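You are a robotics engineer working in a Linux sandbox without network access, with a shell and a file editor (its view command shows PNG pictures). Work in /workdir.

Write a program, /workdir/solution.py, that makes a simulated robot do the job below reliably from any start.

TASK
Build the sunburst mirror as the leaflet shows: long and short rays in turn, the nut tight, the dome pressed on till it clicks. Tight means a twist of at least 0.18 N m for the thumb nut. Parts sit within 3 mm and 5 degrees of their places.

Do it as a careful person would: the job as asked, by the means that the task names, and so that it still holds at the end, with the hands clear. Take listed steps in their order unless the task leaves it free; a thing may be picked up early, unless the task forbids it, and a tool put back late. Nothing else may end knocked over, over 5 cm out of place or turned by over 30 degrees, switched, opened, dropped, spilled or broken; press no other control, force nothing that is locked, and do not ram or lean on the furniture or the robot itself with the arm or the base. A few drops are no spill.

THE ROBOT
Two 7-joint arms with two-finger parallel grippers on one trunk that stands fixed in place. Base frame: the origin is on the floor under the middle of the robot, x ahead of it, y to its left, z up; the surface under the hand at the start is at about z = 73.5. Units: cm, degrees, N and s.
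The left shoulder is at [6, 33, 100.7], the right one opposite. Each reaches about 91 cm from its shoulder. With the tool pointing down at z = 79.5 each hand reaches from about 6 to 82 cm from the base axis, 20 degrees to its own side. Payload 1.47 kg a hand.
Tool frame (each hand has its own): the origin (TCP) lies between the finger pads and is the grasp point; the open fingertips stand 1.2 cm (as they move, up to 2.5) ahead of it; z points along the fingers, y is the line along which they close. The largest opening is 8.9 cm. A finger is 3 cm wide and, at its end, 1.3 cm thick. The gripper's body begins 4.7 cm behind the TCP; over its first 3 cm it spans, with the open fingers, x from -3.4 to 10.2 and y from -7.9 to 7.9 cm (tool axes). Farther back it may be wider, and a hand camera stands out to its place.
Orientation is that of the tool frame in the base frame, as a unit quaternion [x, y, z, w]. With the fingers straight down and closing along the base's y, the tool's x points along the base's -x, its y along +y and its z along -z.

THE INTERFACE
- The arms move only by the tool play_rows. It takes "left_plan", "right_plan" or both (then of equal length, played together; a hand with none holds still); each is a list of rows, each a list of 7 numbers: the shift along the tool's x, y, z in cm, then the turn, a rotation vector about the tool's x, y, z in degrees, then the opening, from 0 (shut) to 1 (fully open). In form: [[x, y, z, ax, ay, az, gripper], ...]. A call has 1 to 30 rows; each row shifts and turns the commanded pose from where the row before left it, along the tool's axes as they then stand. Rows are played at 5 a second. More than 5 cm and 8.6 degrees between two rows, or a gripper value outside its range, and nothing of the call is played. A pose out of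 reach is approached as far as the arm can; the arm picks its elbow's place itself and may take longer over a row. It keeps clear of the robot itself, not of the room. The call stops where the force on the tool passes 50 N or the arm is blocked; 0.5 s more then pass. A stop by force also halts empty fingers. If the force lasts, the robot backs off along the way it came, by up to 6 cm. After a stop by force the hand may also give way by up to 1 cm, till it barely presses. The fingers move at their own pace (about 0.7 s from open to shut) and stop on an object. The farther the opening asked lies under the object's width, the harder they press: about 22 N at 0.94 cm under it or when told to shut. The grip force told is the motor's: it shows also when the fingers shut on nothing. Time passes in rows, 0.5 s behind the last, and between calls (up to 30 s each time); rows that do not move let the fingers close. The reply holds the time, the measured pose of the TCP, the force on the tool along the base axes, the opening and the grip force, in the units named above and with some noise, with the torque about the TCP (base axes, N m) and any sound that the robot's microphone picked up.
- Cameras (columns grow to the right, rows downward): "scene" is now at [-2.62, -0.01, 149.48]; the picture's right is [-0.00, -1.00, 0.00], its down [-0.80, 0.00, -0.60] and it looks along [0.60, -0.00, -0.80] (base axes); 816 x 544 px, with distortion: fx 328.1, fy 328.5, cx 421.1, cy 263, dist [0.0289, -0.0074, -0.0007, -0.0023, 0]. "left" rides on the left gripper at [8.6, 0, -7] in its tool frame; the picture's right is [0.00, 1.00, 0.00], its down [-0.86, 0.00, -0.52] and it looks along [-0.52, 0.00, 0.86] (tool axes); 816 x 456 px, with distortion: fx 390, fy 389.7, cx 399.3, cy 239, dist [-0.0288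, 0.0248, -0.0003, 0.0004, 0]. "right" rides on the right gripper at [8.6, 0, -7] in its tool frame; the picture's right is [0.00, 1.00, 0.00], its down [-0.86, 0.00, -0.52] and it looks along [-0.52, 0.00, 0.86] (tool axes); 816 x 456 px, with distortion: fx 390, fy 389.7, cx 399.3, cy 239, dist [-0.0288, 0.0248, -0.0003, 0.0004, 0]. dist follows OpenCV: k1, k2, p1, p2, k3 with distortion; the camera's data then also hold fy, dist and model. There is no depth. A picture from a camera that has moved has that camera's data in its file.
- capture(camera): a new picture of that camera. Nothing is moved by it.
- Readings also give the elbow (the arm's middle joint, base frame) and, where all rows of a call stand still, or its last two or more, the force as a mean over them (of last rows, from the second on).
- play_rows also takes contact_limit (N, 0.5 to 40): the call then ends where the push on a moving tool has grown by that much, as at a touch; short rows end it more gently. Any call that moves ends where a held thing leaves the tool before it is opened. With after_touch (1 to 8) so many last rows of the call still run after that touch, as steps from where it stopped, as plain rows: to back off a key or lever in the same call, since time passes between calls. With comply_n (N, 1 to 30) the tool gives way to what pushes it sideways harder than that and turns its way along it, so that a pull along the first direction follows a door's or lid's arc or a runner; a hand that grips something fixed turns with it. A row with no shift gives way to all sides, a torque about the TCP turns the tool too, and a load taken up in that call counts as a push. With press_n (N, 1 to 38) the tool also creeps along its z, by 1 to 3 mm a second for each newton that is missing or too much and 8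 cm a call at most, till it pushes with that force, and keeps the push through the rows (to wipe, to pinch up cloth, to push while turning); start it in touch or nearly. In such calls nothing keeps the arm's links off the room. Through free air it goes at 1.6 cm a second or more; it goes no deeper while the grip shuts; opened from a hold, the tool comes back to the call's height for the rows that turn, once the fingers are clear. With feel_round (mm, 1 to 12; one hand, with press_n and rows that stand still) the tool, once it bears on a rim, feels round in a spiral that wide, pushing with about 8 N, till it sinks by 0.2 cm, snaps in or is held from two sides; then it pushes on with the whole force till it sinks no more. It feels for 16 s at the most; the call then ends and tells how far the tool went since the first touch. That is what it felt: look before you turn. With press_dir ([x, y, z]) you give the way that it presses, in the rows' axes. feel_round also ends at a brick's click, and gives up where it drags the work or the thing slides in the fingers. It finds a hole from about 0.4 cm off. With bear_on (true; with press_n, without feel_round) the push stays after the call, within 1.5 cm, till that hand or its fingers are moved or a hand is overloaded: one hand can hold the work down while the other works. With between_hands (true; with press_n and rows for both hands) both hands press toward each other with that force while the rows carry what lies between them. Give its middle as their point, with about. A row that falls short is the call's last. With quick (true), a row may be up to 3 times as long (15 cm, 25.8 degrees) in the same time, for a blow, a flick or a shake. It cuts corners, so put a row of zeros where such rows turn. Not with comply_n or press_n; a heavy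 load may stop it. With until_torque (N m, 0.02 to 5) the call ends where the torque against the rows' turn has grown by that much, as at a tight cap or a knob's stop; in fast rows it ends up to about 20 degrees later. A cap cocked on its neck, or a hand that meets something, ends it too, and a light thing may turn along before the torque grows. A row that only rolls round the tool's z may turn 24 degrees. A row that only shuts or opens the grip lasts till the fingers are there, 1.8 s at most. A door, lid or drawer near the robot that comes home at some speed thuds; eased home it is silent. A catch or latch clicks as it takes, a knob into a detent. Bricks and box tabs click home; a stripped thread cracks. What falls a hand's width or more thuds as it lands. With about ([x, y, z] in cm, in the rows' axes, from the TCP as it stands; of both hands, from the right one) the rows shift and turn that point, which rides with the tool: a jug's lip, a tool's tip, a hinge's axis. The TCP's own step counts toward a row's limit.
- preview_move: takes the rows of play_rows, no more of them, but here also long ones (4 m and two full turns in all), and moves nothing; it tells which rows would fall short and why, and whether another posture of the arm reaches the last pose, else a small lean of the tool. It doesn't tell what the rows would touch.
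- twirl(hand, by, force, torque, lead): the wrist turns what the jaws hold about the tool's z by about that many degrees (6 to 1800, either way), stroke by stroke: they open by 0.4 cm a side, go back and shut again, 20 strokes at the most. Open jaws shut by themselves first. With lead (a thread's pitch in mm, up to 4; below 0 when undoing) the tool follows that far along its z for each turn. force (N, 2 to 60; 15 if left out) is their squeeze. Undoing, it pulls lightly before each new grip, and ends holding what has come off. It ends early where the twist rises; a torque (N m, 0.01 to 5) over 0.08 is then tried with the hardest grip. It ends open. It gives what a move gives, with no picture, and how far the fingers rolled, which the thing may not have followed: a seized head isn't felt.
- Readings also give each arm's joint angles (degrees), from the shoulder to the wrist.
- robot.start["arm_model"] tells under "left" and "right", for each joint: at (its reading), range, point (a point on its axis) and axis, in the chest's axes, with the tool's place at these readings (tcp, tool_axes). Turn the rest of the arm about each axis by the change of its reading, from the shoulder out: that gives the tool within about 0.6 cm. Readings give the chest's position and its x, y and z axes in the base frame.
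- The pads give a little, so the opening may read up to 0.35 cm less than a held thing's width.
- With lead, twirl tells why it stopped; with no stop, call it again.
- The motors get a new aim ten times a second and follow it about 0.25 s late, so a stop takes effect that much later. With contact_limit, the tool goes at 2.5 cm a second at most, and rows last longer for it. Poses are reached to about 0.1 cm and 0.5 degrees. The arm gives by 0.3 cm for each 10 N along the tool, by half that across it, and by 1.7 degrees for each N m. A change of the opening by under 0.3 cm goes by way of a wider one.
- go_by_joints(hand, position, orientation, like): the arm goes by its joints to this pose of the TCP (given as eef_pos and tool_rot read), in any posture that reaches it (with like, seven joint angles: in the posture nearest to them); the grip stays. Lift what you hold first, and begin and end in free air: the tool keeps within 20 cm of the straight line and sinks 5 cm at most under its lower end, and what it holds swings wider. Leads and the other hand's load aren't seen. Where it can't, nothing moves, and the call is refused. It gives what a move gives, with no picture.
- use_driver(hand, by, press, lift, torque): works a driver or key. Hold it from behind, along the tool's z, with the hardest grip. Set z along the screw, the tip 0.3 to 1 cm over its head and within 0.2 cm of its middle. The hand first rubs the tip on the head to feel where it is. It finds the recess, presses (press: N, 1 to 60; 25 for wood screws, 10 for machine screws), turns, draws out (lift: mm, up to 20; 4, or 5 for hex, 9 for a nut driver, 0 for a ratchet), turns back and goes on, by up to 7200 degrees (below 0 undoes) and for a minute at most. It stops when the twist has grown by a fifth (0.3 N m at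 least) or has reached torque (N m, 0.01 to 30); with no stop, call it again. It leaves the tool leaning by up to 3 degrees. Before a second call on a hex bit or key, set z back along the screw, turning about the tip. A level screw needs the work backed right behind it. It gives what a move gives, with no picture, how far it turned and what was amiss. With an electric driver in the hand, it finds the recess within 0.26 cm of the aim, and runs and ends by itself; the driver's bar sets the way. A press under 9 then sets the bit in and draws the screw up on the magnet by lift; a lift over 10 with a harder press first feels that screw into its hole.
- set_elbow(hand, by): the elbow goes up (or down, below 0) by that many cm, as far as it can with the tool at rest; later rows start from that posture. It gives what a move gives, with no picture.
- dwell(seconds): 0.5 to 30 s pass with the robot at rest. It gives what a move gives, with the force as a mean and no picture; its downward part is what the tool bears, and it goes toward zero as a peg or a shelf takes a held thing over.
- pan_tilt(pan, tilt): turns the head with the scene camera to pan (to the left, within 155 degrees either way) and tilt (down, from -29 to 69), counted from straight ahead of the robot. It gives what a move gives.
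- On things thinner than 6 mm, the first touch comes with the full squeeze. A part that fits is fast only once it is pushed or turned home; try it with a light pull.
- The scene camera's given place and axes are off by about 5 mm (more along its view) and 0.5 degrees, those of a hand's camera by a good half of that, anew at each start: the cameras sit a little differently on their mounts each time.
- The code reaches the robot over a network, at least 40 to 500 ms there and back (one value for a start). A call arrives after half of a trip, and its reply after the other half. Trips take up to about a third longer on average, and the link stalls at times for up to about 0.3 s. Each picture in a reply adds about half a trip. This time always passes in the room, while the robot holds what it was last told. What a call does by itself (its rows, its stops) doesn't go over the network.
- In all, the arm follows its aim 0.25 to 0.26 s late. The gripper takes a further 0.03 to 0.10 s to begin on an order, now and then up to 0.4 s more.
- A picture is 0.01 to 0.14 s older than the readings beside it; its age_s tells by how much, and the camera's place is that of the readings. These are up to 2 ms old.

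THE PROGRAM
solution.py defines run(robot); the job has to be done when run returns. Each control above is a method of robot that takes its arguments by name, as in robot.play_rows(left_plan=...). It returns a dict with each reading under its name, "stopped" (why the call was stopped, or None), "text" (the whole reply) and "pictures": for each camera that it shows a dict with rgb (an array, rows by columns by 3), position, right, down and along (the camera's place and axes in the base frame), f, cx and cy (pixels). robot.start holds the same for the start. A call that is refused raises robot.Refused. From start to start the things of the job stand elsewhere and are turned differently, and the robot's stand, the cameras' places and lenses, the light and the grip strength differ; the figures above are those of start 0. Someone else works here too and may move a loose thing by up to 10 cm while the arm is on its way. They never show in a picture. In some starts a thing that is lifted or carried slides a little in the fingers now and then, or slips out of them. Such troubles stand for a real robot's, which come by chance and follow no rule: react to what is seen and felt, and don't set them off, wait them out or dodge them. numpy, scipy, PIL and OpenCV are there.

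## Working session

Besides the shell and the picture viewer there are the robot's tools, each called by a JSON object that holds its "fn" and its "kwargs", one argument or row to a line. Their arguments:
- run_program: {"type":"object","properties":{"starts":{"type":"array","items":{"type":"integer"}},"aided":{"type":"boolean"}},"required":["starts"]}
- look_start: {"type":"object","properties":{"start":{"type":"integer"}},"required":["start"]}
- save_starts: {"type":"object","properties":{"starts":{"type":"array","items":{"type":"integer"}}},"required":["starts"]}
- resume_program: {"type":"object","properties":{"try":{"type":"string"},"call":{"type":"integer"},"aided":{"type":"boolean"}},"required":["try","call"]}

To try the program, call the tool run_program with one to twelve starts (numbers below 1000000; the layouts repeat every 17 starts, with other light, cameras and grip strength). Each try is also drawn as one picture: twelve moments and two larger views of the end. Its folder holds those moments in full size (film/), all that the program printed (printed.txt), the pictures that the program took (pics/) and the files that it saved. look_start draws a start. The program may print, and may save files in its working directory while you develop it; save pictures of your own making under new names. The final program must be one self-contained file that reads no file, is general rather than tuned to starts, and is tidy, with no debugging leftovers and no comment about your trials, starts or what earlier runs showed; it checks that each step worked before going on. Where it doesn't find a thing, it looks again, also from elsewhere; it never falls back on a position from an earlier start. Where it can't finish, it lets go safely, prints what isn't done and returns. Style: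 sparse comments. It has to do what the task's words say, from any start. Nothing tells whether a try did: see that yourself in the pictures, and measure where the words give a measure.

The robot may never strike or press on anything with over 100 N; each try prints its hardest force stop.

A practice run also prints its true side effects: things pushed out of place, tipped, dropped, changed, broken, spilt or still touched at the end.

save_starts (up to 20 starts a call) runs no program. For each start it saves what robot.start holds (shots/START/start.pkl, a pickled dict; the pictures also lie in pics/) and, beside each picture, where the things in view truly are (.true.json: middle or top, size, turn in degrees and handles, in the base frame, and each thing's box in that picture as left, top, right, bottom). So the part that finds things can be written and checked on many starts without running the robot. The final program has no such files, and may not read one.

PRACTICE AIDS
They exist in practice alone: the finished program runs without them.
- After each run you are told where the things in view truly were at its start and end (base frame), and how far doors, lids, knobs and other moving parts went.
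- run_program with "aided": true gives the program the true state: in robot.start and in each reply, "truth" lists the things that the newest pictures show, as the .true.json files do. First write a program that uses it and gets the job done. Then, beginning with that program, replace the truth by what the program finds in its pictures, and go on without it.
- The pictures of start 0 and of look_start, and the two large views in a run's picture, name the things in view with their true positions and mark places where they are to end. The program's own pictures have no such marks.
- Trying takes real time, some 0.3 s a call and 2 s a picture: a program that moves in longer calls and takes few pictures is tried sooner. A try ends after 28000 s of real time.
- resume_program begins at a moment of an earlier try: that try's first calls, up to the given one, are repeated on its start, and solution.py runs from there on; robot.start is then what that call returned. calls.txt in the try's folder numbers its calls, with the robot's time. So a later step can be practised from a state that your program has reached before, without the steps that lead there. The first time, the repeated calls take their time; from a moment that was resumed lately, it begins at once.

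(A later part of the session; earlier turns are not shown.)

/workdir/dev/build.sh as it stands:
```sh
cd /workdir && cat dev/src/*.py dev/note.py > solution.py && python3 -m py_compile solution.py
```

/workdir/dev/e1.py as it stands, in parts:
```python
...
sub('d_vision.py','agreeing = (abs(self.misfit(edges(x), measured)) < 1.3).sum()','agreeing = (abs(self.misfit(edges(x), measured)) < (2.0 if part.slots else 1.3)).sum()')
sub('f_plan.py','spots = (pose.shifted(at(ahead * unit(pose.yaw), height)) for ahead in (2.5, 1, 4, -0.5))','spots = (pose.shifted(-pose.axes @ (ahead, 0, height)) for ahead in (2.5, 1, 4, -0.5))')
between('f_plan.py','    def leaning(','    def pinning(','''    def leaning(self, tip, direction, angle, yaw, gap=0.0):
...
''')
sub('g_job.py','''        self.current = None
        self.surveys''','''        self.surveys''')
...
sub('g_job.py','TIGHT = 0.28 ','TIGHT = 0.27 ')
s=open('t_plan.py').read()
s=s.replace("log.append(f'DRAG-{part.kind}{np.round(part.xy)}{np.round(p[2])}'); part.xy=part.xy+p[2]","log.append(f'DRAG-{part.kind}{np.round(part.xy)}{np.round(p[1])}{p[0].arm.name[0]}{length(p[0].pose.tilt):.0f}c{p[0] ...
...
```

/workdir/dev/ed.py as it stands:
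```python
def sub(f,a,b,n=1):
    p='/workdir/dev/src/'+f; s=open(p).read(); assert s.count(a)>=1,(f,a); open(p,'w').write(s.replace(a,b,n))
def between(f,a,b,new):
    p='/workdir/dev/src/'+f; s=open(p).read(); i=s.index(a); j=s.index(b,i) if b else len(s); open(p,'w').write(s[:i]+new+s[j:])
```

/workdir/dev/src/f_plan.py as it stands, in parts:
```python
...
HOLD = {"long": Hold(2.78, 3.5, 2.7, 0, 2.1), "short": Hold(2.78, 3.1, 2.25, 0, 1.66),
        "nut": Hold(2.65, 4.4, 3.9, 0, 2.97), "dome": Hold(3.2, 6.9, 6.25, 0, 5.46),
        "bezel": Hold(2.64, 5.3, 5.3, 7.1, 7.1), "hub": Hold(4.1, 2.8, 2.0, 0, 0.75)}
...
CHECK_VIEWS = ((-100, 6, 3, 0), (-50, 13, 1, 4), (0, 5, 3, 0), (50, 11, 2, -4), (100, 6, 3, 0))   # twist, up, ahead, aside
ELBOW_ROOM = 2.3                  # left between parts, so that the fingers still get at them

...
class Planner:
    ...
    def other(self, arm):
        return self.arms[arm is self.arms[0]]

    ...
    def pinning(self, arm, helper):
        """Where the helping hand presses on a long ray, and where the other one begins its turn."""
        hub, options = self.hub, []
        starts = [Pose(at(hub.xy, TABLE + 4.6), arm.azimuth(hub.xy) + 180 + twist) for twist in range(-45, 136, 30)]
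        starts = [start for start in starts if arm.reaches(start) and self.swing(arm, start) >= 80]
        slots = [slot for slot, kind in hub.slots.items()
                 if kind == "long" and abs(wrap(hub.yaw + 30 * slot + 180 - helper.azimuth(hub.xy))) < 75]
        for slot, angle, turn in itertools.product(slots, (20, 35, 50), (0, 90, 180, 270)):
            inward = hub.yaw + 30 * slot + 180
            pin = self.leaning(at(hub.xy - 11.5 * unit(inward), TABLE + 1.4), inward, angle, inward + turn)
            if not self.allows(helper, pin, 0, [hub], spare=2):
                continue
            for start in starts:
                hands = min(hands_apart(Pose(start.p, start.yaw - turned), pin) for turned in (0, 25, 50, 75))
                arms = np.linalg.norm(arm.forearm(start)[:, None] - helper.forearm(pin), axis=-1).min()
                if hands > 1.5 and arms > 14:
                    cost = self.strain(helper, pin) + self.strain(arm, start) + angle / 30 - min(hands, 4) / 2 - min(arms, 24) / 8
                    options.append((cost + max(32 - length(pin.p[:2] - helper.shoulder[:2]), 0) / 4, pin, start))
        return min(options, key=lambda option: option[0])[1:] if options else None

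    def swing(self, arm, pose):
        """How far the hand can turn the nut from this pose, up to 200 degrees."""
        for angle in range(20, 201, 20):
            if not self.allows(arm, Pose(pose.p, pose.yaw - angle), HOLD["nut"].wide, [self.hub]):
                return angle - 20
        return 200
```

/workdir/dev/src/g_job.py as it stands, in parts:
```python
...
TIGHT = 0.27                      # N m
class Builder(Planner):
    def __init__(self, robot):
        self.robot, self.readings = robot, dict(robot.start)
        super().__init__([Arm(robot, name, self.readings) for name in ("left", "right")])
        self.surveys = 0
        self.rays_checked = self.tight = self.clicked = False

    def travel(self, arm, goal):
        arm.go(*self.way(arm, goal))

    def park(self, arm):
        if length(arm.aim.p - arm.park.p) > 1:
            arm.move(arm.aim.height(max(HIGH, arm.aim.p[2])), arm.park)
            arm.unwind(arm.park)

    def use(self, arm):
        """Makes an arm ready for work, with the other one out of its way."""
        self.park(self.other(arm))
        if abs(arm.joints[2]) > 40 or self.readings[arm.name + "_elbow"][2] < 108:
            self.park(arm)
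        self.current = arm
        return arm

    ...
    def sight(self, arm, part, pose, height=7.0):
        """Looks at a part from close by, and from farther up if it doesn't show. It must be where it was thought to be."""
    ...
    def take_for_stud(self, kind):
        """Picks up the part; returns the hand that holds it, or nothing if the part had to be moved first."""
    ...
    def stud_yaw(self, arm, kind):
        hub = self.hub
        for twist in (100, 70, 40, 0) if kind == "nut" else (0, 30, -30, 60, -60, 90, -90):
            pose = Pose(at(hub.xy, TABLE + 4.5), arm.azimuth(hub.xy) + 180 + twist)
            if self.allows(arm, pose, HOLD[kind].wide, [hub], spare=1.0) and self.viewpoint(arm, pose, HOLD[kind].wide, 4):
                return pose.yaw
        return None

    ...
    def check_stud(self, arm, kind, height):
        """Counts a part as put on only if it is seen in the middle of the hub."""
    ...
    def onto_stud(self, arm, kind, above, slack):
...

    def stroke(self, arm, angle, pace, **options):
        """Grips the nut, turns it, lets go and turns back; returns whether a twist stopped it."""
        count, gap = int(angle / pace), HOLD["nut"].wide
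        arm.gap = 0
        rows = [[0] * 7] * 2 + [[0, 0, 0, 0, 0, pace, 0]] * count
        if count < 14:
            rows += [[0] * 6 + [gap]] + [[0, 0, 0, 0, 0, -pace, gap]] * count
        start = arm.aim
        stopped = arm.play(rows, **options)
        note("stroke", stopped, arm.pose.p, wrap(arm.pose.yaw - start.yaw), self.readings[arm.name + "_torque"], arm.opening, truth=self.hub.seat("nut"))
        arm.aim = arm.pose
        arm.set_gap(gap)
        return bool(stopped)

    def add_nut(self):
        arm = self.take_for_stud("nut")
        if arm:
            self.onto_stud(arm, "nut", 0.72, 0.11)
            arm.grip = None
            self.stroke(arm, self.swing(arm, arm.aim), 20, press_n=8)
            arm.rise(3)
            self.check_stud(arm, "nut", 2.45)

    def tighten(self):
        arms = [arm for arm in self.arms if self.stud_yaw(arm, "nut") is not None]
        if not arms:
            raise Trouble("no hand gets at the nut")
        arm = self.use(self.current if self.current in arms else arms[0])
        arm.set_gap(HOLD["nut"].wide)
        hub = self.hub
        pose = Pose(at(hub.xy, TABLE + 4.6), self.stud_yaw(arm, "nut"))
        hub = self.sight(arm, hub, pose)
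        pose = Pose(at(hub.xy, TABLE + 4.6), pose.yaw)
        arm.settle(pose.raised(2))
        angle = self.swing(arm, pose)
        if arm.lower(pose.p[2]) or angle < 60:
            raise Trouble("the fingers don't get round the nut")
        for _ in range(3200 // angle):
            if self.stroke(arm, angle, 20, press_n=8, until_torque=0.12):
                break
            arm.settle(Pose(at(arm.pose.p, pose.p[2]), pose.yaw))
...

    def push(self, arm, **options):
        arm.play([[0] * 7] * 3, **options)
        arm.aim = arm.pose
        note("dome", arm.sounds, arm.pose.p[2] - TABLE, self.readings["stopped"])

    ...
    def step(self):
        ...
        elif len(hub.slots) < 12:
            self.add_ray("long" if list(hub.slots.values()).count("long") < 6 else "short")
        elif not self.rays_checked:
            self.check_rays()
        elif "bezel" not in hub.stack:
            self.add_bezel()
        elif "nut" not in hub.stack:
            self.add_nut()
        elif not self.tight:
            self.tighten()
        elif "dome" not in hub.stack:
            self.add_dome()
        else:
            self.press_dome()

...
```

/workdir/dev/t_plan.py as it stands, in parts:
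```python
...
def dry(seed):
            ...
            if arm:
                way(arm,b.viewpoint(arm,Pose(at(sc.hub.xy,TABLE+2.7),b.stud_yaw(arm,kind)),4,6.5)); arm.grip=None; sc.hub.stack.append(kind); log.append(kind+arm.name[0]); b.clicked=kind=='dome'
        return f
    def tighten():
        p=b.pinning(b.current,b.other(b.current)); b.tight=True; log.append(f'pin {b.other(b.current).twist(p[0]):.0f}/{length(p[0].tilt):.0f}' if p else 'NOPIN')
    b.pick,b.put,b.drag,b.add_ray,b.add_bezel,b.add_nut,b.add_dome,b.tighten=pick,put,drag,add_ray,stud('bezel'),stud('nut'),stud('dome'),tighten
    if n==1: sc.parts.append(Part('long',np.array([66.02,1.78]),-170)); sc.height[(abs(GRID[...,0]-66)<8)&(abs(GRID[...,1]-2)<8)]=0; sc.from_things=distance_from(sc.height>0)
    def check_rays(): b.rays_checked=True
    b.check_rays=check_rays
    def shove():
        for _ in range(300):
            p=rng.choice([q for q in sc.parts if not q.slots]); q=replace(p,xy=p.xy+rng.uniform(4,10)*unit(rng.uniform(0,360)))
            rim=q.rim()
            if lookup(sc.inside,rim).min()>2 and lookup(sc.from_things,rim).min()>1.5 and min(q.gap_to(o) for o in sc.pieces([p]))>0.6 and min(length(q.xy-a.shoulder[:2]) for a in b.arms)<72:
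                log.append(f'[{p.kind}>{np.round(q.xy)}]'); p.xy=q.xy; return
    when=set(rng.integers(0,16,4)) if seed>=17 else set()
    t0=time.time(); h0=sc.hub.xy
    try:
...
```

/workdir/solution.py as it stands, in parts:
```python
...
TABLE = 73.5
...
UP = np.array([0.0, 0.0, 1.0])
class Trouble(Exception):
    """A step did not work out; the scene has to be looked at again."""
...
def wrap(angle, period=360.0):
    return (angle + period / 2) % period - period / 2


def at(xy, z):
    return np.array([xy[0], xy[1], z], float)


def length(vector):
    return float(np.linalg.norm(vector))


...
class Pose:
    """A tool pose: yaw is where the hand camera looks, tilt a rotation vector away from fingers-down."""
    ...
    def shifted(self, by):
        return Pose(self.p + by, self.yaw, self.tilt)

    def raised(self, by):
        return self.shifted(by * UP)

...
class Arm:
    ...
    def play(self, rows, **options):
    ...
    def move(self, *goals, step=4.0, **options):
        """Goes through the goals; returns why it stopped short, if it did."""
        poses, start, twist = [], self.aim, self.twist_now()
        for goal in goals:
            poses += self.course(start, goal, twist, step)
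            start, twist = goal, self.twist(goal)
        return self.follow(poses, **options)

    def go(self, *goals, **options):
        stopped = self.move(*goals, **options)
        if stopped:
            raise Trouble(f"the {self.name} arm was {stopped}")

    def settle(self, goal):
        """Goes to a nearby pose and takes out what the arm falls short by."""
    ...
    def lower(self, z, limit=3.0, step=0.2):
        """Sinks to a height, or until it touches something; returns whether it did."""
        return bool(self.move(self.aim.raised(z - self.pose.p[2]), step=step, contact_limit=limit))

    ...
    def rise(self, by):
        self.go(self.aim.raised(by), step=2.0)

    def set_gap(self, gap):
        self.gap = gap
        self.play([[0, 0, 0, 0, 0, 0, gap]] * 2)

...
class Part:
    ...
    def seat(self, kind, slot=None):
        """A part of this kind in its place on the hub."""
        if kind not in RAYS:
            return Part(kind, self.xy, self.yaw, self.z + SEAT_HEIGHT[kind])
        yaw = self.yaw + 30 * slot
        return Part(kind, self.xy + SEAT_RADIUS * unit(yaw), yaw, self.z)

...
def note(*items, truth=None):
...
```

```bash
cd /workdir/dev; python3 - <<'EOF'
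import sys; sys.path.insert(0,'.')
from ed import *
between('g_job.py','    def stroke(','    def push(','''    def stroke(self, arm, angle, pace, **options):
        """Grips the nut, turns it and lets go; returns whether a twist stopped it."""
        start = arm.aim
        stopped = arm.play([[0] * 7] * 2 + [[0, 0, 0, 0, 0, pace, 0]] * int(angle / pace), **options)
        note("stroke", stopped and stopped[:17], arm.pose.p, wrap(arm.pose.yaw - start.yaw), self.readings[arm.name + "_torque"], arm.opening, truth=self.hub.seat("nut"))
        arm.aim = arm.pose
        arm.set_gap(HOLD["nut"].wide)
        return "torque" in (stopped or "")

    def add_nut(self):
        arm = self.take_for_stud("nut")
        if arm:
            self.onto_stud(arm, "nut", 0.72, 0.11)
            arm.grip = None
            self.stroke(arm, self.swing(arm, arm.aim), 20, press_n=8)
            arm.rise(3)
            self.check_stud(arm, "nut", 2.45)

    def over_nut(self):
        """Brings a hand to look at the nut; returns it and the pose that has the nut between its fingers."""
        arms = [arm for arm in self.arms if self.stud_yaw(arm, "nut") is not None]
        if not arms:
            raise Trouble("no hand gets at the nut")
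        arm = self.use(self.current if self.current in arms else arms[0])
        arm.set_gap(HOLD["nut"].wide)
        pose = Pose(at(self.hub.xy, NUT_GRIP), self.stud_yaw(arm, "nut"))
        return arm, Pose(at(self.sight(arm, self.hub, pose).xy, NUT_GRIP), pose.yaw)

    def spin_nut(self):
        """Runs the nut down until it bears on the bezel."""
        arm, pose = self.over_nut()
        arm.settle(pose.raised(2))
        angle = self.swing(arm, pose)
        if arm.lower(NUT_GRIP) or angle < 60:
            raise Trouble("the fingers don't get round the nut")
        for _ in range(3200 // angle):
            if self.stroke(arm, angle, 20, press_n=8, until_torque=0.12):
                break
            arm.play([[0, 0, (arm.pose.p[2] - NUT_GRIP) * 20 / angle, 0, 0, -20, arm.gap]] * (angle // 20))
            arm.aim = arm.pose
            arm.settle(Pose(at(arm.pose.p, NUT_GRIP), pose.yaw))
        arm.rise(3)
        self.snug = True

    def tighten(self):
        """The last turn, with the other hand holding the work still."""
        arm, _ = self.over_nut()
        helper, hub = self.other(arm), self.hub
        plan = self.pinning(arm, helper)
        if plan is None:
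            raise Trouble("the other hand finds no hold on the work")
        pin, pose = plan
        self.failures.append((helper.name, pin))
        arm.go(pose.raised(2))
        arm.settle(pose.raised(2))
        helper.set_gap(0)
        outside = pin.shifted(at(8 * (pin.p[:2] - hub.xy) / length(pin.p[:2] - hub.xy), 5))
        stops = 0
        try:
            self.travel(helper, outside)
            helper.settle(pin.raised(1.5))
            if not helper.lower(pin.p[2] - 0.6):
                raise Trouble("the other hand found nothing to hold")
            if arm.lower(NUT_GRIP):
                raise Trouble("the fingers don't get round the nut")
            for _ in range(7):
                helper.play([[0] * 7] * 2, press_n=10, bear_on=True, press_dir=(-UP @ pin.axes).tolist())
                note("pin", helper.pose.p - pin.p, self.readings[helper.name + "_ft_force"], helper.joints, truth=hub)
                stops = stops + 1 if self.stroke(arm, 75, 3, until_torque=TIGHT) else 0
                if stops > 1 and abs(wrap(arm.pose.yaw - pose.yaw)) < 15:
                    self.tight = True
                    break
                arm.settle(Pose(at(arm.pose.p, NUT_GRIP), pose.yaw))
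        finally:
            note("helper", self.readings["text"][:250] if not self.tight else "", helper.pose.p - pin.p, helper.joints, pin.p, pin.yaw, pin.tilt)
            arm.set_gap(HOLD["nut"].wide)
            arm.move(arm.aim.raised(3))
            helper.aim = helper.pose
            helper.move(helper.aim.raised(2), outside)
            self.park(helper)
        if not self.tight:
            self.snug = stops > 0
            raise Trouble("the nut doesn't come tight")
        self.failures.pop()

''')
sub('g_job.py','self.rays_checked = self.tight = self.clicked = False','self.rays_checked = self.snug = self.tight = self.clicked = False')
sub('g_job.py','''        elif not self.tight:
            self.tighten()''','''        elif not self.snug:
            self.spin_nut()
        elif not self.tight:
            self.tighten()''')
sub('f_plan.py','Pose(at(hub.xy, TABLE + 4.6), arm.azimuth','Pose(at(hub.xy, NUT_GRIP), arm.azimuth')
sub('f_plan.py','ELBOW_ROOM = 2.3 ','NUT_GRIP = TABLE + 4.6            # the height of a TCP that turns the nut\nELBOW_ROOM = 2.3 ')
s=open('t_plan.py').read()
s=s.replace("    b.check_rays=check_rays\n","    b.check_rays=check_rays; b.snug=True\n")
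open('t_plan.py','w').write(s)
EOF
sh build.sh; python3 lint.py ../solution.py; grep -n "" ../runs/028_start50/calls.txt | sed -n 643,656p
```

```text
undefined set()
unknown attrs {'copy'}
unused ['__getattr__', '__post_init__']
643:643 1546.6 s capture
644:644 1552.8 s play_rows
645:645 1554.0 s play_rows
646:646 1555.1 s play_rows
647:647 1556.2 s play_rows
648:648 1557.3 s play_rows
649:649 1559.0 s play_rows
650:650 1565.8 s play_rows
651:651 1567.1 s play_rows
652:652 1568.8 s play_rows
653:653 1570.3 s play_rows
654:654 1571.4 s play_rows
655:655 1573.1 s play_rows
656:656 1579.0 s play_rows
```

```bash
cd /workdir/dev; python3 - <<'EOF'
import sys; sys.path.insert(0,'.')
from ed import *
between('g_job.py','    def stroke(','    def add_nut(','''    def stroke(self, arm, angle, pace, **options):
        """Grips the nut, turns it, lets go and turns back; returns the angle at which a twist stopped it, if one did."""
        start = arm.pose
        stopped = arm.play([[0] * 7] * 2 + [[0, 0, 0, 0, 0, pace, 0]] * int(angle / pace), **options)
        turned = wrap(start.yaw - arm.pose.yaw - 90) + 90
        note("stroke", stopped and stopped[:17], arm.pose.p, turned, self.readings[arm.name + "_torque"], arm.opening, truth=self.hub.seat("nut"))
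        arm.set_gap(HOLD["nut"].wide)
        count = int(abs(turned) / 20) + 1
        arm.play([[0, 0, arm.pose.p[2] - start.p[2], 0, 0, 0, arm.gap]] + [[0, 0, 0, 0, 0, -turned / count, arm.gap]] * count)
        arm.aim = arm.pose
        arm.settle(Pose(at(arm.pose.p, start.p[2]), start.yaw))
        return turned if "torque" in (stopped or "") else None

''')
between('g_job.py','''            if self.stroke(arm, angle, 20, press_n=8, until_torque=0.12):''','''        arm.rise(3)
        self.snug''','''            if self.stroke(arm, angle, 20, press_n=8, until_torque=0.12) is not None:
                break
''')
between('g_job.py','''                stops = stops + 1 if''','''        finally:
            note("helper"''','''                turned = self.stroke(arm, 75, 3, until_torque=TIGHT)
                stops = 0 if turned is None else stops + 1
                if stops > 1 and turned < 15:
                    self.tight = True
                    break
''')
sub('g_job.py','''        start = arm.pose
        stopped = arm.play([[0] * 7] * 2 + [[0, 0, 0, 0, 0, pace''','''        start = arm.pose if arm.grip else Pose(at(arm.pose.p, NUT_GRIP), arm.pose.yaw)
        arm.grip = None
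        stopped = arm.play([[0] * 7] * 2 + [[0, 0, 0, 0, 0, pace''')
sub('g_job.py','''            self.onto_stud(arm, "nut", 0.72, 0.11)
            arm.grip = None
''','''            self.onto_stud(arm, "nut", 0.72, 0.11)
''')
EOF
grep -n "def stroke" -A 62 src/g_job.py | head -80
```

```text
446:    def stroke(self, arm, angle, pace, **options):
447-        """Grips the nut, turns it, lets go and turns back; returns the angle at which a twist stopped it, if one did."""
448-        start = arm.pose if arm.grip else Pose(at(arm.pose.p, NUT_GRIP), arm.pose.yaw)
449-        arm.grip = None
450-        stopped = arm.play([[0] * 7] * 2 + [[0, 0, 0, 0, 0, pace, 0]] * int(angle / pace), **options)
451-        turned = wrap(start.yaw - arm.pose.yaw - 90) + 90
452-        note("stroke", stopped and stopped[:17], arm.pose.p, turned, self.readings[arm.name + "_torque"], arm.opening, truth=self.hub.seat("nut"))
453-        arm.set_gap(HOLD["nut"].wide)
454-        count = int(abs(turned) / 20) + 1
455-        arm.play([[0, 0, arm.pose.p[2] - start.p[2], 0, 0, 0, arm.gap]] + [[0, 0, 0, 0, 0, -turned / count, arm.gap]] * count)
456-        arm.aim = arm.pose
457-        arm.settle(Pose(at(arm.pose.p, start.p[2]), start.yaw))
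458-        return turned if "torque" in (stopped or "") else None
459-
460-    def add_nut(self):
461-        arm = self.take_for_stud("nut")
462-        if arm:
463-            self.onto_stud(arm, "nut", 0.72, 0.11)
464-            self.stroke(arm, self.swing(arm, arm.aim), 20, press_n=8)
465-            arm.rise(3)
466-            self.check_stud(arm, "nut", 2.45)
467-
468-    def over_nut(self):
469-        """Brings a hand to look at the nut; returns it and the pose that has the nut between its fingers."""
470-        arms = [arm for arm in self.arms if self.stud_yaw(arm, "nut") is not None]
471-        if not arms:
472-            raise Trouble("no hand gets at the nut")
473-        arm = self.use(self.current if self.current in arms else arms[0])
474-        arm.set_gap(HOLD["nut"].wide)
475-        pose = Pose(at(self.hub.xy, NUT_GRIP), self.stud_yaw(arm, "nut"))
476-        return arm, Pose(at(self.sight(arm, self.hub, pose).xy, NUT_GRIP), pose.yaw)
477-
478-    def spin_nut(self):
479-        """Runs the nut down until it bears on the bezel."""
480-        arm, pose = self.over_nut()
481-        arm.settle(pose.raised(2))
482-        angle = self.swing(arm, pose)
483-        if arm.lower(NUT_GRIP) or angle < 60:
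484-            raise Trouble("the fingers don't get round the nut")
485-        for _ in range(3200 // angle):
486-            if self.stroke(arm, angle, 20, press_n=8, until_torque=0.12) is not None:
487-                break
488-        arm.rise(3)
489-        self.snug = True
490-
491-    def tighten(self):
492-        """The last turn, with the other hand holding the work still."""
493-        arm, _ = self.over_nut()
494-        helper, hub = self.other(arm), self.hub
495-        plan = self.pinning(arm, helper)
496-        if plan is None:
497-            raise Trouble("the other hand finds no hold on the work")
498-        pin, pose = plan
499-        self.failures.append((helper.name, pin))
500-        arm.go(pose.raised(2))
501-        arm.settle(pose.raised(2))
502-        helper.set_gap(0)
503-        outside = pin.shifted(at(8 * (pin.p[:2] - hub.xy) / length(pin.p[:2] - hub.xy), 5))
504-        stops = 0
505-        try:
506-            self.travel(helper, outside)
507-            helper.settle(pin.raised(1.5))
508-            if not helper.lower(pin.p[2] - 0.6):
```

```bash
cd /workdir/dev; python3 - <<'EOF'
import sys; sys.path.insert(0,'.')
from ed import *
sub('g_job.py','def stroke(self, arm, angle, pace','def stroke(self, arm, start, angle, pace')
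sub('g_job.py','''        start = arm.pose if arm.grip else Pose(at(arm.pose.p, NUT_GRIP), arm.pose.yaw)
        arm.grip = None
''','')
sub('g_job.py','''            self.stroke(arm, self.swing(arm, arm.aim), 20, press_n=8)''','''            arm.grip = None
            self.stroke(arm, arm.pose, self.swing(arm, arm.aim), 20, press_n=8)''')
sub('g_job.py','self.stroke(arm, angle, 20, press_n=8, until','self.stroke(arm, pose, angle, 20, press_n=8, until')
sub('g_job.py','self.stroke(arm, 75, 3,','self.stroke(arm, pose, 75, 3,')
EOF
sh build.sh; python3 lint.py ../solution.py; cat x4.py >> ../solution.py
```

```text
undefined set()
unknown attrs {'copy'}
unused ['__getattr__', '__post_init__']
```

{"fn": "run_program", "kwargs": {
  "starts": [25,29,31,52,55,57],
  "aided": true
}}

```text
start 25: the program ran to its end; ended at 2451 s after 1069 calls; force stops 0; side effects: none; picture: runs/029_start25/film.png
truly, at the start (base frame, cm): slotted mirror hub middle [44.0, 3.0, 74.9], turned -90.0 degrees; long gold ray middle [42.3, 17.0, 74.2], turned -67.0 degrees; short silver ray middle [39.2, -8.9, 74.2], turned -3.0 degrees; long gold ray middle [37.7, 43.8, 74.2], turned -63.0 degrees; short silver ray middle [34.5, -41.2, 74.2], turned 45.0 degrees; long gold ray middle [34.8, 26.8, 74.2], turned 170.0 degrees; short silver ray middle [44.9, -34.5, 74.2], turned -10.0 degrees; long gold ray middle [57.0, 19.6, 74.2], turned -176.0 degrees; short silver ray middle [55.5, -37.6, 74.2], turned -15.0 degrees; long gold ray middle [31.9, 9.8, 74.2], turned 140.0 degrees; short silver ray middle [48.2, -13.8, 74.2], turned 9.0 degrees; long gold ray middle [57.1, -5.6, 74.2], turned 89.0 degrees; short silver ray middle [38.1, -25.5, 74.2],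 turned 12.0 degrees; round mirror bezel middle [60.1, 31.0, 74.2], turned 14.0 degrees; thumb nut middle [33.4, -15.2, 74.1], turned 115.0 degrees; mirror dome middle [47.7, -23.7, 74.6], turned -14.0 degrees
truly, at the end (base frame, cm): slotted mirror hub middle [45.0, 2.9, 74.9], turned -90.0 degrees; long gold ray middle [49.1, 10.3, 74.2], turned 61.0 degrees; short silver ray middle [44.9, -4.1, 74.2], turned -90.0 degrees; long gold ray middle [49.2, -4.5, 74.2], turned -60.0 degrees; short silver ray middle [38.9, -0.6, 74.2], turned -149.0 degrees; long gold ray middle [40.5, 10.3, 74.2], turned 122.0 degrees; short silver ray middle [50.9, 6.4, 74.2], turned 31.0 degrees; long gold ray middle [53.5, 2.9, 74.2], turned 0.0 degrees; short silver ray middle [44.8, 9.8, 74.2], turned 92.0 degrees; long gold ray middle [36.4, 2.7, 74.2], turned -178.0 degrees; short silver ray middle [51.0, -0.6, 74.2], turned -30.0 degrees; long gold ray middle [40.7, -4.5, 74.2], turned -120.0 degrees; short silver ray middle [38.8, 6.3, 74.2], turned 152.0 degrees; round mirror bezel middle [45.0, 2.9, 75.6], turned 102.0 degrees; mirror dome middle [45.0, 2.9, 76.6], turned 14.0 degrees; black mirror tile middle [32.8, -49.8, 74.2], turned 80.0 degrees
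TESTDROP long
TESTDROP long
TESTDROP short
TESTDROP short
TESTDROP bezel

start 29: the program ran to its end; ended at 3873 s after 1682 calls; force stops 0; side effects: none; picture: runs/029_start29/film.png
truly, at the start (base frame, cm): slotted mirror hub middle [50.9, 9.5, 74.9], turned -88.0 degrees; long gold ray middle [47.9, 21.1, 74.2], turned -26.0 degrees; short silver ray middle [55.4, 0.6, 74.2], turned -5.0 degrees; long gold ray middle [41.5, 8.2, 74.2], turned -83.0 degrees; short silver ray middle [44.3, -5.3, 74.2], turned 7.0 degrees; long gold ray middle [44.5, 30.5, 74.2], turned -164.0 degrees; short silver ray middle [64.2, -3.1, 74.2], turned 98.0 degrees; long gold ray middle [70.0, 24.7, 74.2], turned 119.0 degrees; short silver ray middle [53.6, -20.1, 74.2], turned -87.0 degrees; long gold ray middle [60.5, 27.2, 74.2], turned 129.0 degrees; short silver ray middle [62.0, 12.0, 74.2], turned 93.0 degrees; long gold ray middle [69.3, 37.7, 74.2], turned -79.0 degrees; short silver ray middle [61.6, -13.2, 74.2], turned -93.0 degrees; round mirror bezel middle [49.5, 43.0, 74.2], turned 23.0 degrees; thumb nut middle [64.1, -25.5, 74.1], turned -129.0 degrees; mirror dome middle [48.1, -29.4, 74.6], turned -67.0 degrees
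truly, at the end (base frame, cm): slotted mirror hub middle [51.4, 8.7, 74.9], turned -90.0 degrees; long gold ray middle [51.5, 0.2, 74.2], turned -89.0 degrees; short silver ray middle [44.5, 8.7, 74.2], turned -179.0 degrees; long gold ray middle [51.3, 17.3, 74.2], turned 91.0 degrees; short silver ray middle [48.0, 2.7, 74.2], turned -118.0 degrees; long gold ray middle [44.0, 13.0, 74.2], turned 151.0 degrees; short silver ray middle [54.9, 2.7, 74.2], turned -59.0 degrees; long gold ray middle [58.8, 13.1, 74.2], turned 31.0 degrees; short silver ray middle [58.4, 8.8, 74.2], turned 1.0 degrees; long gold ray middle [44.1, 4.4, 74.2], turned -149.0 degrees; short silver ray middle [54.9, 14.8, 74.2], turned 61.0 degrees; long gold ray middle [58.9, 4.5, 74.2], turned -29.0 degrees; short silver ray middle [47.9, 14.8, 74.2], turned 121.0 degrees; round mirror bezel middle [51.4, 8.8, 75.6], turned 80.0 degrees; thumb nut middle [51.3, 8.7, 75.9], turned -82.0 degrees; mirror dome middle [48.1, -29.4, 74.6], turned -67.0 degrees
the fingers met something above the long
TESTDROP long
the right arm was stopped in row 13 (right hand): the held thing left the tool; the commanded pose is now the measured one
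TESTDROP long
the left arm was stopped in row 13 (left hand): the held thing left the tool; the commanded pose is now the measured one
the left arm was stopped in row 9 (left hand): the held thing left the tool; the commanded pose is now the measured one
TESTDROP short
TESTDROP short
TESTDROP bezel
TESTDROP nut
the nut doesn't come tight
the nut doesn't come tight
the left arm was out of reach
the left arm was out of reach
the nut doesn't come tight
the nut doesn't come tight
the nut doesn't come tight
the nut doesn't come tight
Not done: dome, tightening the nut, the dome's click

start 31: the program ran to its end; ended at 3990 s after 1657 calls; force stops 0; side effects: none; picture: runs/029_start31/film.png
truly, at the start (base frame, cm): slotted mirror hub middle [36.7, 9.8, 74.9], turned -12.0 degrees; long gold ray middle [38.5, 26.5, 74.2], turned -140.0 degrees; short silver ray middle [38.4, -3.1, 74.2], turned 20.0 degrees; long gold ray middle [60.2, 14.5, 74.2], turned 25.0 degrees; short silver ray middle [39.5, -16.8, 74.2], turned 85.0 degrees; long gold ray middle [29.7, 33.2, 74.2], turned 91.0 degrees; short silver ray middle [55.9, -7.0, 74.2], turned -15.0 degrees; long gold ray middle [49.0, 16.7, 74.2], turned -73.0 degrees; short silver ray middle [49.9, 7.8, 74.2], turned -16.0 degrees; long gold ray middle [67.6, 36.0, 74.2], turned 174.0 degrees; short silver ray middle [57.9, -29.1, 74.2], turned 36.0 degrees; long gold ray middle [64.3, 25.2, 74.2], turned 87.0 degrees; short silver ray middle [43.8, -28.8, 74.2], turned 160.0 degrees; round mirror bezel middle [39.0, 46.0, 74.2], turned 91.0 degrees; thumb nut middle [47.2, -1.5, 74.1], turned -59.0 degrees; mirror dome middle [32.5, -18.6, 74.6], turned -4.0 degrees
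truly, at the end (base frame, cm): slotted mirror hub middle [40.0, 11.1, 74.9], turned -13.0 degrees; long gold ray middle [37.4, 19.2, 74.2], turned 109.0 degrees; short silver ray middle [46.6, 13.0, 74.2], turned 17.0 degrees; long gold ray middle [34.2, 4.7, 74.2], turned -132.0 degrees; short silver ray middle [33.3, 8.9, 74.2], turned -161.0 degrees; long gold ray middle [31.6, 12.9, 74.2], turned 169.0 degrees; short silver ray middle [41.5, 17.8, 74.2], turned 78.0 degrees; long gold ray middle [45.8, 17.3, 74.2], turned 48.0 degrees; short silver ray middle [45.0, 6.2, 74.2], turned -44.0 degrees; long gold ray middle [42.4, 2.8, 74.2], turned -74.0 degrees; short silver ray middle [38.4, 4.2, 74.2], turned -103.0 degrees; long gold ray middle [48.3, 9.1, 74.2], turned -14.0 degrees; short silver ray middle [34.9, 15.7, 74.2], turned 139.0 degrees; round mirror bezel middle [40.0, 11.0, 75.6], turned 40.0 degrees; thumb nut middle [40.0, 11.1, 75.9], turned 116.0 degrees; mirror dome middle [37.5, 5.0, 77.0], turned 13.0 degrees
TESTDROP long
TESTDROP long
TESTDROP short
TESTDROP short
TESTDROP dome
not found: dome
not found: dome
not found: dome
not found: dome
the parts in question can't be moved
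the parts in question can't be moved
the parts in question can't be moved
Not done: dome, the dome's click

start 52: the program ran to its end; ended at 1811 s after 787 calls; force stops 0; side effects: none; picture: runs/029_start52/film.png
truly, at the start (base frame, cm): slotted mirror hub middle [55.1, 4.8, 74.9], turned -101.0 degrees; long gold ray middle [66.0, 1.9, 74.2], turned 98.0 degrees; short silver ray middle [58.1, -21.5, 74.2], turned 58.0 degrees; long gold ray middle [49.0, 23.5, 74.2], turned -85.0 degrees; short silver ray middle [48.3, -30.4, 74.2], turned 129.0 degrees; long gold ray middle [56.2, 35.1, 74.2], turned -4.0 degrees; short silver ray middle [62.6, -45.0, 74.2], turned 127.0 degrees; long gold ray middle [81.8, 16.2, 74.2], turned 109.0 degrees; short silver ray middle [72.6, 10.6, 74.2], turned 67.0 degrees; long gold ray middle [62.8, 20.1, 74.2], turned -178.0 degrees; short silver ray middle [56.5, -36.1, 74.2], turned 98.0 degrees; long gold ray middle [70.6, 33.1, 74.2], turned 178.0 degrees; short silver ray middle [67.4, -11.9, 74.2], turned -124.0 degrees; round mirror bezel middle [51.6, 44.5, 74.2], turned -166.0 degrees; thumb nut middle [45.7, -43.3, 74.1], turned -23.0 degrees; mirror dome middle [67.1, -29.1, 74.6], turned 20.0 degrees
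truly, at the end (base frame, cm): slotted mirror hub middle [54.0, 3.0, 74.9], turned -101.0 degrees; long gold ray middle [52.4, -5.4, 74.2], turned -100.0 degrees; short silver ray middle [60.8, 1.7, 74.2], turned -10.0 degrees; long gold ray middle [47.4, 8.6, 74.2], turned 140.0 degrees; short silver ray middle [49.4, -2.3, 74.2], turned -130.0 degrees; long gold ray middle [62.0, 5.8, 74.2], turned 20.0 degrees; short silver ray middle [58.5, 8.3, 74.2], turned 50.0 degrees; long gold ray middle [60.5, -2.6, 74.2], turned -40.0 degrees; short silver ray middle [51.6, 9.6, 74.2], turned 110.0 degrees; long gold ray middle [55.5, 11.4, 74.2], turned 80.0 degrees; short silver ray middle [47.1, 4.3, 74.2], turned 170.0 degrees; long gold ray middle [45.9, 0.1, 74.2], turned -160.0 degrees; short silver ray middle [56.3, -3.6, 74.2], turned -70.0 degrees; round mirror bezel middle [54.0, 3.0, 75.6], turned 156.0 degrees; mirror dome middle [54.0, 3.0, 76.6], turned 57.0 degrees; black mirror tile middle [47.8, -49.8, 74.2], turned 80.0 degrees
TESTDROP long
the fingers met something above the long
TESTDROP short

start 55: the program ran to its end; ended at 2700 s after 1184 calls; force stops 0; side effects: none; picture: runs/029_start55/film.png
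truly, at the start (base frame, cm): slotted mirror hub middle [65.8, 11.2, 74.9], turned -87.0 degrees; long gold ray middle [76.8, 29.1, 74.2], turned -74.0 degrees; short silver ray middle [78.4, 15.8, 74.2], turned -99.0 degrees; long gold ray middle [68.8, 26.4, 74.2], turned 103.0 degrees; short silver ray middle [54.1, -2.1, 74.2], turned 95.0 degrees; long gold ray middle [64.9, 36.8, 74.2], turned 159.0 degrees; short silver ray middle [72.9, 0.2, 74.2], turned -158.0 degrees; long gold ray middle [53.9, 22.1, 74.2], turned 80.0 degrees; short silver ray middle [73.6, -14.5, 74.2], turned -85.0 degrees; long gold ray middle [62.7, 55.7, 74.2], turned 30.0 degrees; short silver ray middle [59.6, -4.5, 74.2], turned 58.0 degrees; long gold ray middle [50.5, 41.6, 74.2], turned 122.0 degrees; short silver ray middle [61.3, -20.0, 74.2], turned 16.0 degrees; round mirror bezel middle [77.2, 49.9, 74.2], turned -69.0 degrees; thumb nut middle [51.4, -16.1, 74.1], turned 22.0 degrees; mirror dome middle [69.9, -23.8, 74.6], turned -173.0 degrees
truly, at the end (base frame, cm): slotted mirror hub middle [58.7, 0.9, 74.9], turned -87.0 degrees; long gold ray middle [67.2, 1.4, 74.2], turned 3.0 degrees; short silver ray middle [64.4, 4.7, 74.2], turned 34.0 degrees; long gold ray middle [50.1, 0.3, 74.2], turned -175.0 degrees; short silver ray middle [64.9, -2.2, 74.2], turned -27.0 degrees; long gold ray middle [62.4, 8.6, 74.2], turned 64.0 degrees; short silver ray middle [58.2, 7.9, 74.2], turned 95.0 degrees; long gold ray middle [53.9, 8.0, 74.2], turned 125.0 degrees; short silver ray middle [59.0, -6.1, 74.2], turned -87.0 degrees; long gold ray middle [63.4, -6.3, 74.2], turned -57.0 degrees; short silver ray middle [52.9, -2.9, 74.2], turned -146.0 degrees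; long gold ray middle [54.9, -6.8, 74.2], turned -116.0 degrees; short silver ray middle [52.4, 4.0, 74.2], turned 154.0 degrees; round mirror bezel middle [58.6, 0.9, 75.6], turned -114.0 degrees; thumb nut middle [58.7, 0.9, 75.9], turned -155.0 degrees; mirror dome middle [58.7, 0.9, 76.6], turned -102.0 degrees
the ray is not in its slot
the fingers missed the long
TESTDROP long
TESTDROP long
TESTDROP short
TESTDROP short
TESTDROP nut
TESTDROP dome

start 57: the program ran to its end; ended at 1752 s after 756 calls; force stops 0; side effects: none; picture: runs/029_start57/film.png
truly, at the start (base frame, cm): slotted mirror hub middle [61.9, -1.7, 74.9], turned -83.0 degrees; long gold ray middle [48.2, 11.4, 74.2], turned 65.0 degrees; short silver ray middle [49.4, -11.3, 74.2], turned -90.0 degrees; long gold ray middle [53.9, 22.9, 74.2], turned -3.0 degrees; short silver ray middle [58.9, -17.2, 74.2], turned 53.0 degrees; long gold ray middle [50.5, 27.2, 74.2], turned 0.0 degrees; short silver ray middle [57.2, -35.5, 74.2], turned -128.0 degrees; long gold ray middle [73.6, 13.1, 74.2], turned 170.0 degrees; short silver ray middle [68.3, -19.0, 74.2], turned 11.0 degrees; long gold ray middle [66.1, 7.6, 74.2], turned 5.0 degrees; short silver ray middle [56.1, -25.7, 74.2], turned 5.0 degrees; long gold ray middle [67.5, 33.6, 74.2], turned 15.0 degrees; short silver ray middle [69.3, -44.7, 74.2], turned 110.0 degrees; round mirror bezel middle [52.8, 37.6, 74.2], turned 120.0 degrees; thumb nut middle [61.1, -53.1, 74.1], turned -75.0 degrees; mirror dome middle [46.7, -27.1, 74.6], turned -115.0 degrees
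truly, at the end (base frame, cm): slotted mirror hub middle [55.3, 0.5, 74.9], turned -83.0 degrees; long gold ray middle [50.0, 7.3, 74.2], turned 128.0 degrees; short silver ray middle [48.8, 3.1, 74.2], turned 158.0 degrees; long gold ray middle [63.7, 1.6, 74.2], turned 8.0 degrees; short silver ray middle [56.2, -6.5, 74.2], turned -83.0 degrees; long gold ray middle [60.5, -6.4, 74.2], turned -52.0 degrees; short silver ray middle [49.7, -3.8, 74.2], turned -142.0 degrees; long gold ray middle [46.8, -0.7, 74.2], turned -172.0 degrees; short silver ray middle [54.3, 7.3, 74.2], turned 98.0 degrees; long gold ray middle [58.5, 8.4, 74.2], turned 68.0 degrees; short silver ray middle [61.7, -2.2, 74.2], turned -22.0 degrees; long gold ray middle [52.0, -7.5, 74.2], turned -112.0 degrees; short silver ray middle [60.8, 4.7, 74.2], turned 38.0 degrees; round mirror bezel middle [55.3, 0.4, 75.6], turned 87.0 degrees; mirror dome middle [55.3, 0.5, 76.6], turned -57.0 degrees; black mirror tile middle [47.8, -54.8, 74.2], turned 80.0 degrees
TESTDROP long
TESTDROP short
TESTDROP dome
```

```bash
cd /workdir; ls; ls runs | tail -30; wc -l dev/src/*.py; cat dev/build.sh
```

```text
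__pycache__
dev
pics
runs
shots
solution.py
start0
tmp
027_start24
027_start35
027_start36
027_start37
027_start38
027_start39
027_start40
027_start43
027_start45
027_start47
027_start48
027_start50
028_start36
028_start38
028_start39
028_start40
028_start42
028_start44
028_start45
028_start46
028_start47
028_start48
028_start49
028_start50
029_start25
029_start29
029_start31
029_start52
029_start55
029_start57
   55 dev/src/a_base.py
  203 dev/src/b_arm.py
  133 dev/src/c_parts.py
  225 dev/src/d_vision.py
  176 dev/src/e_scene.py
  137 dev/src/e_search.py
  318 dev/src/f_plan.py
  660 dev/src/g_job.py
 1907 total
cd /workdir && cat dev/src/*.py dev/note.py > solution.py && python3 -m py_compile solution.py
```

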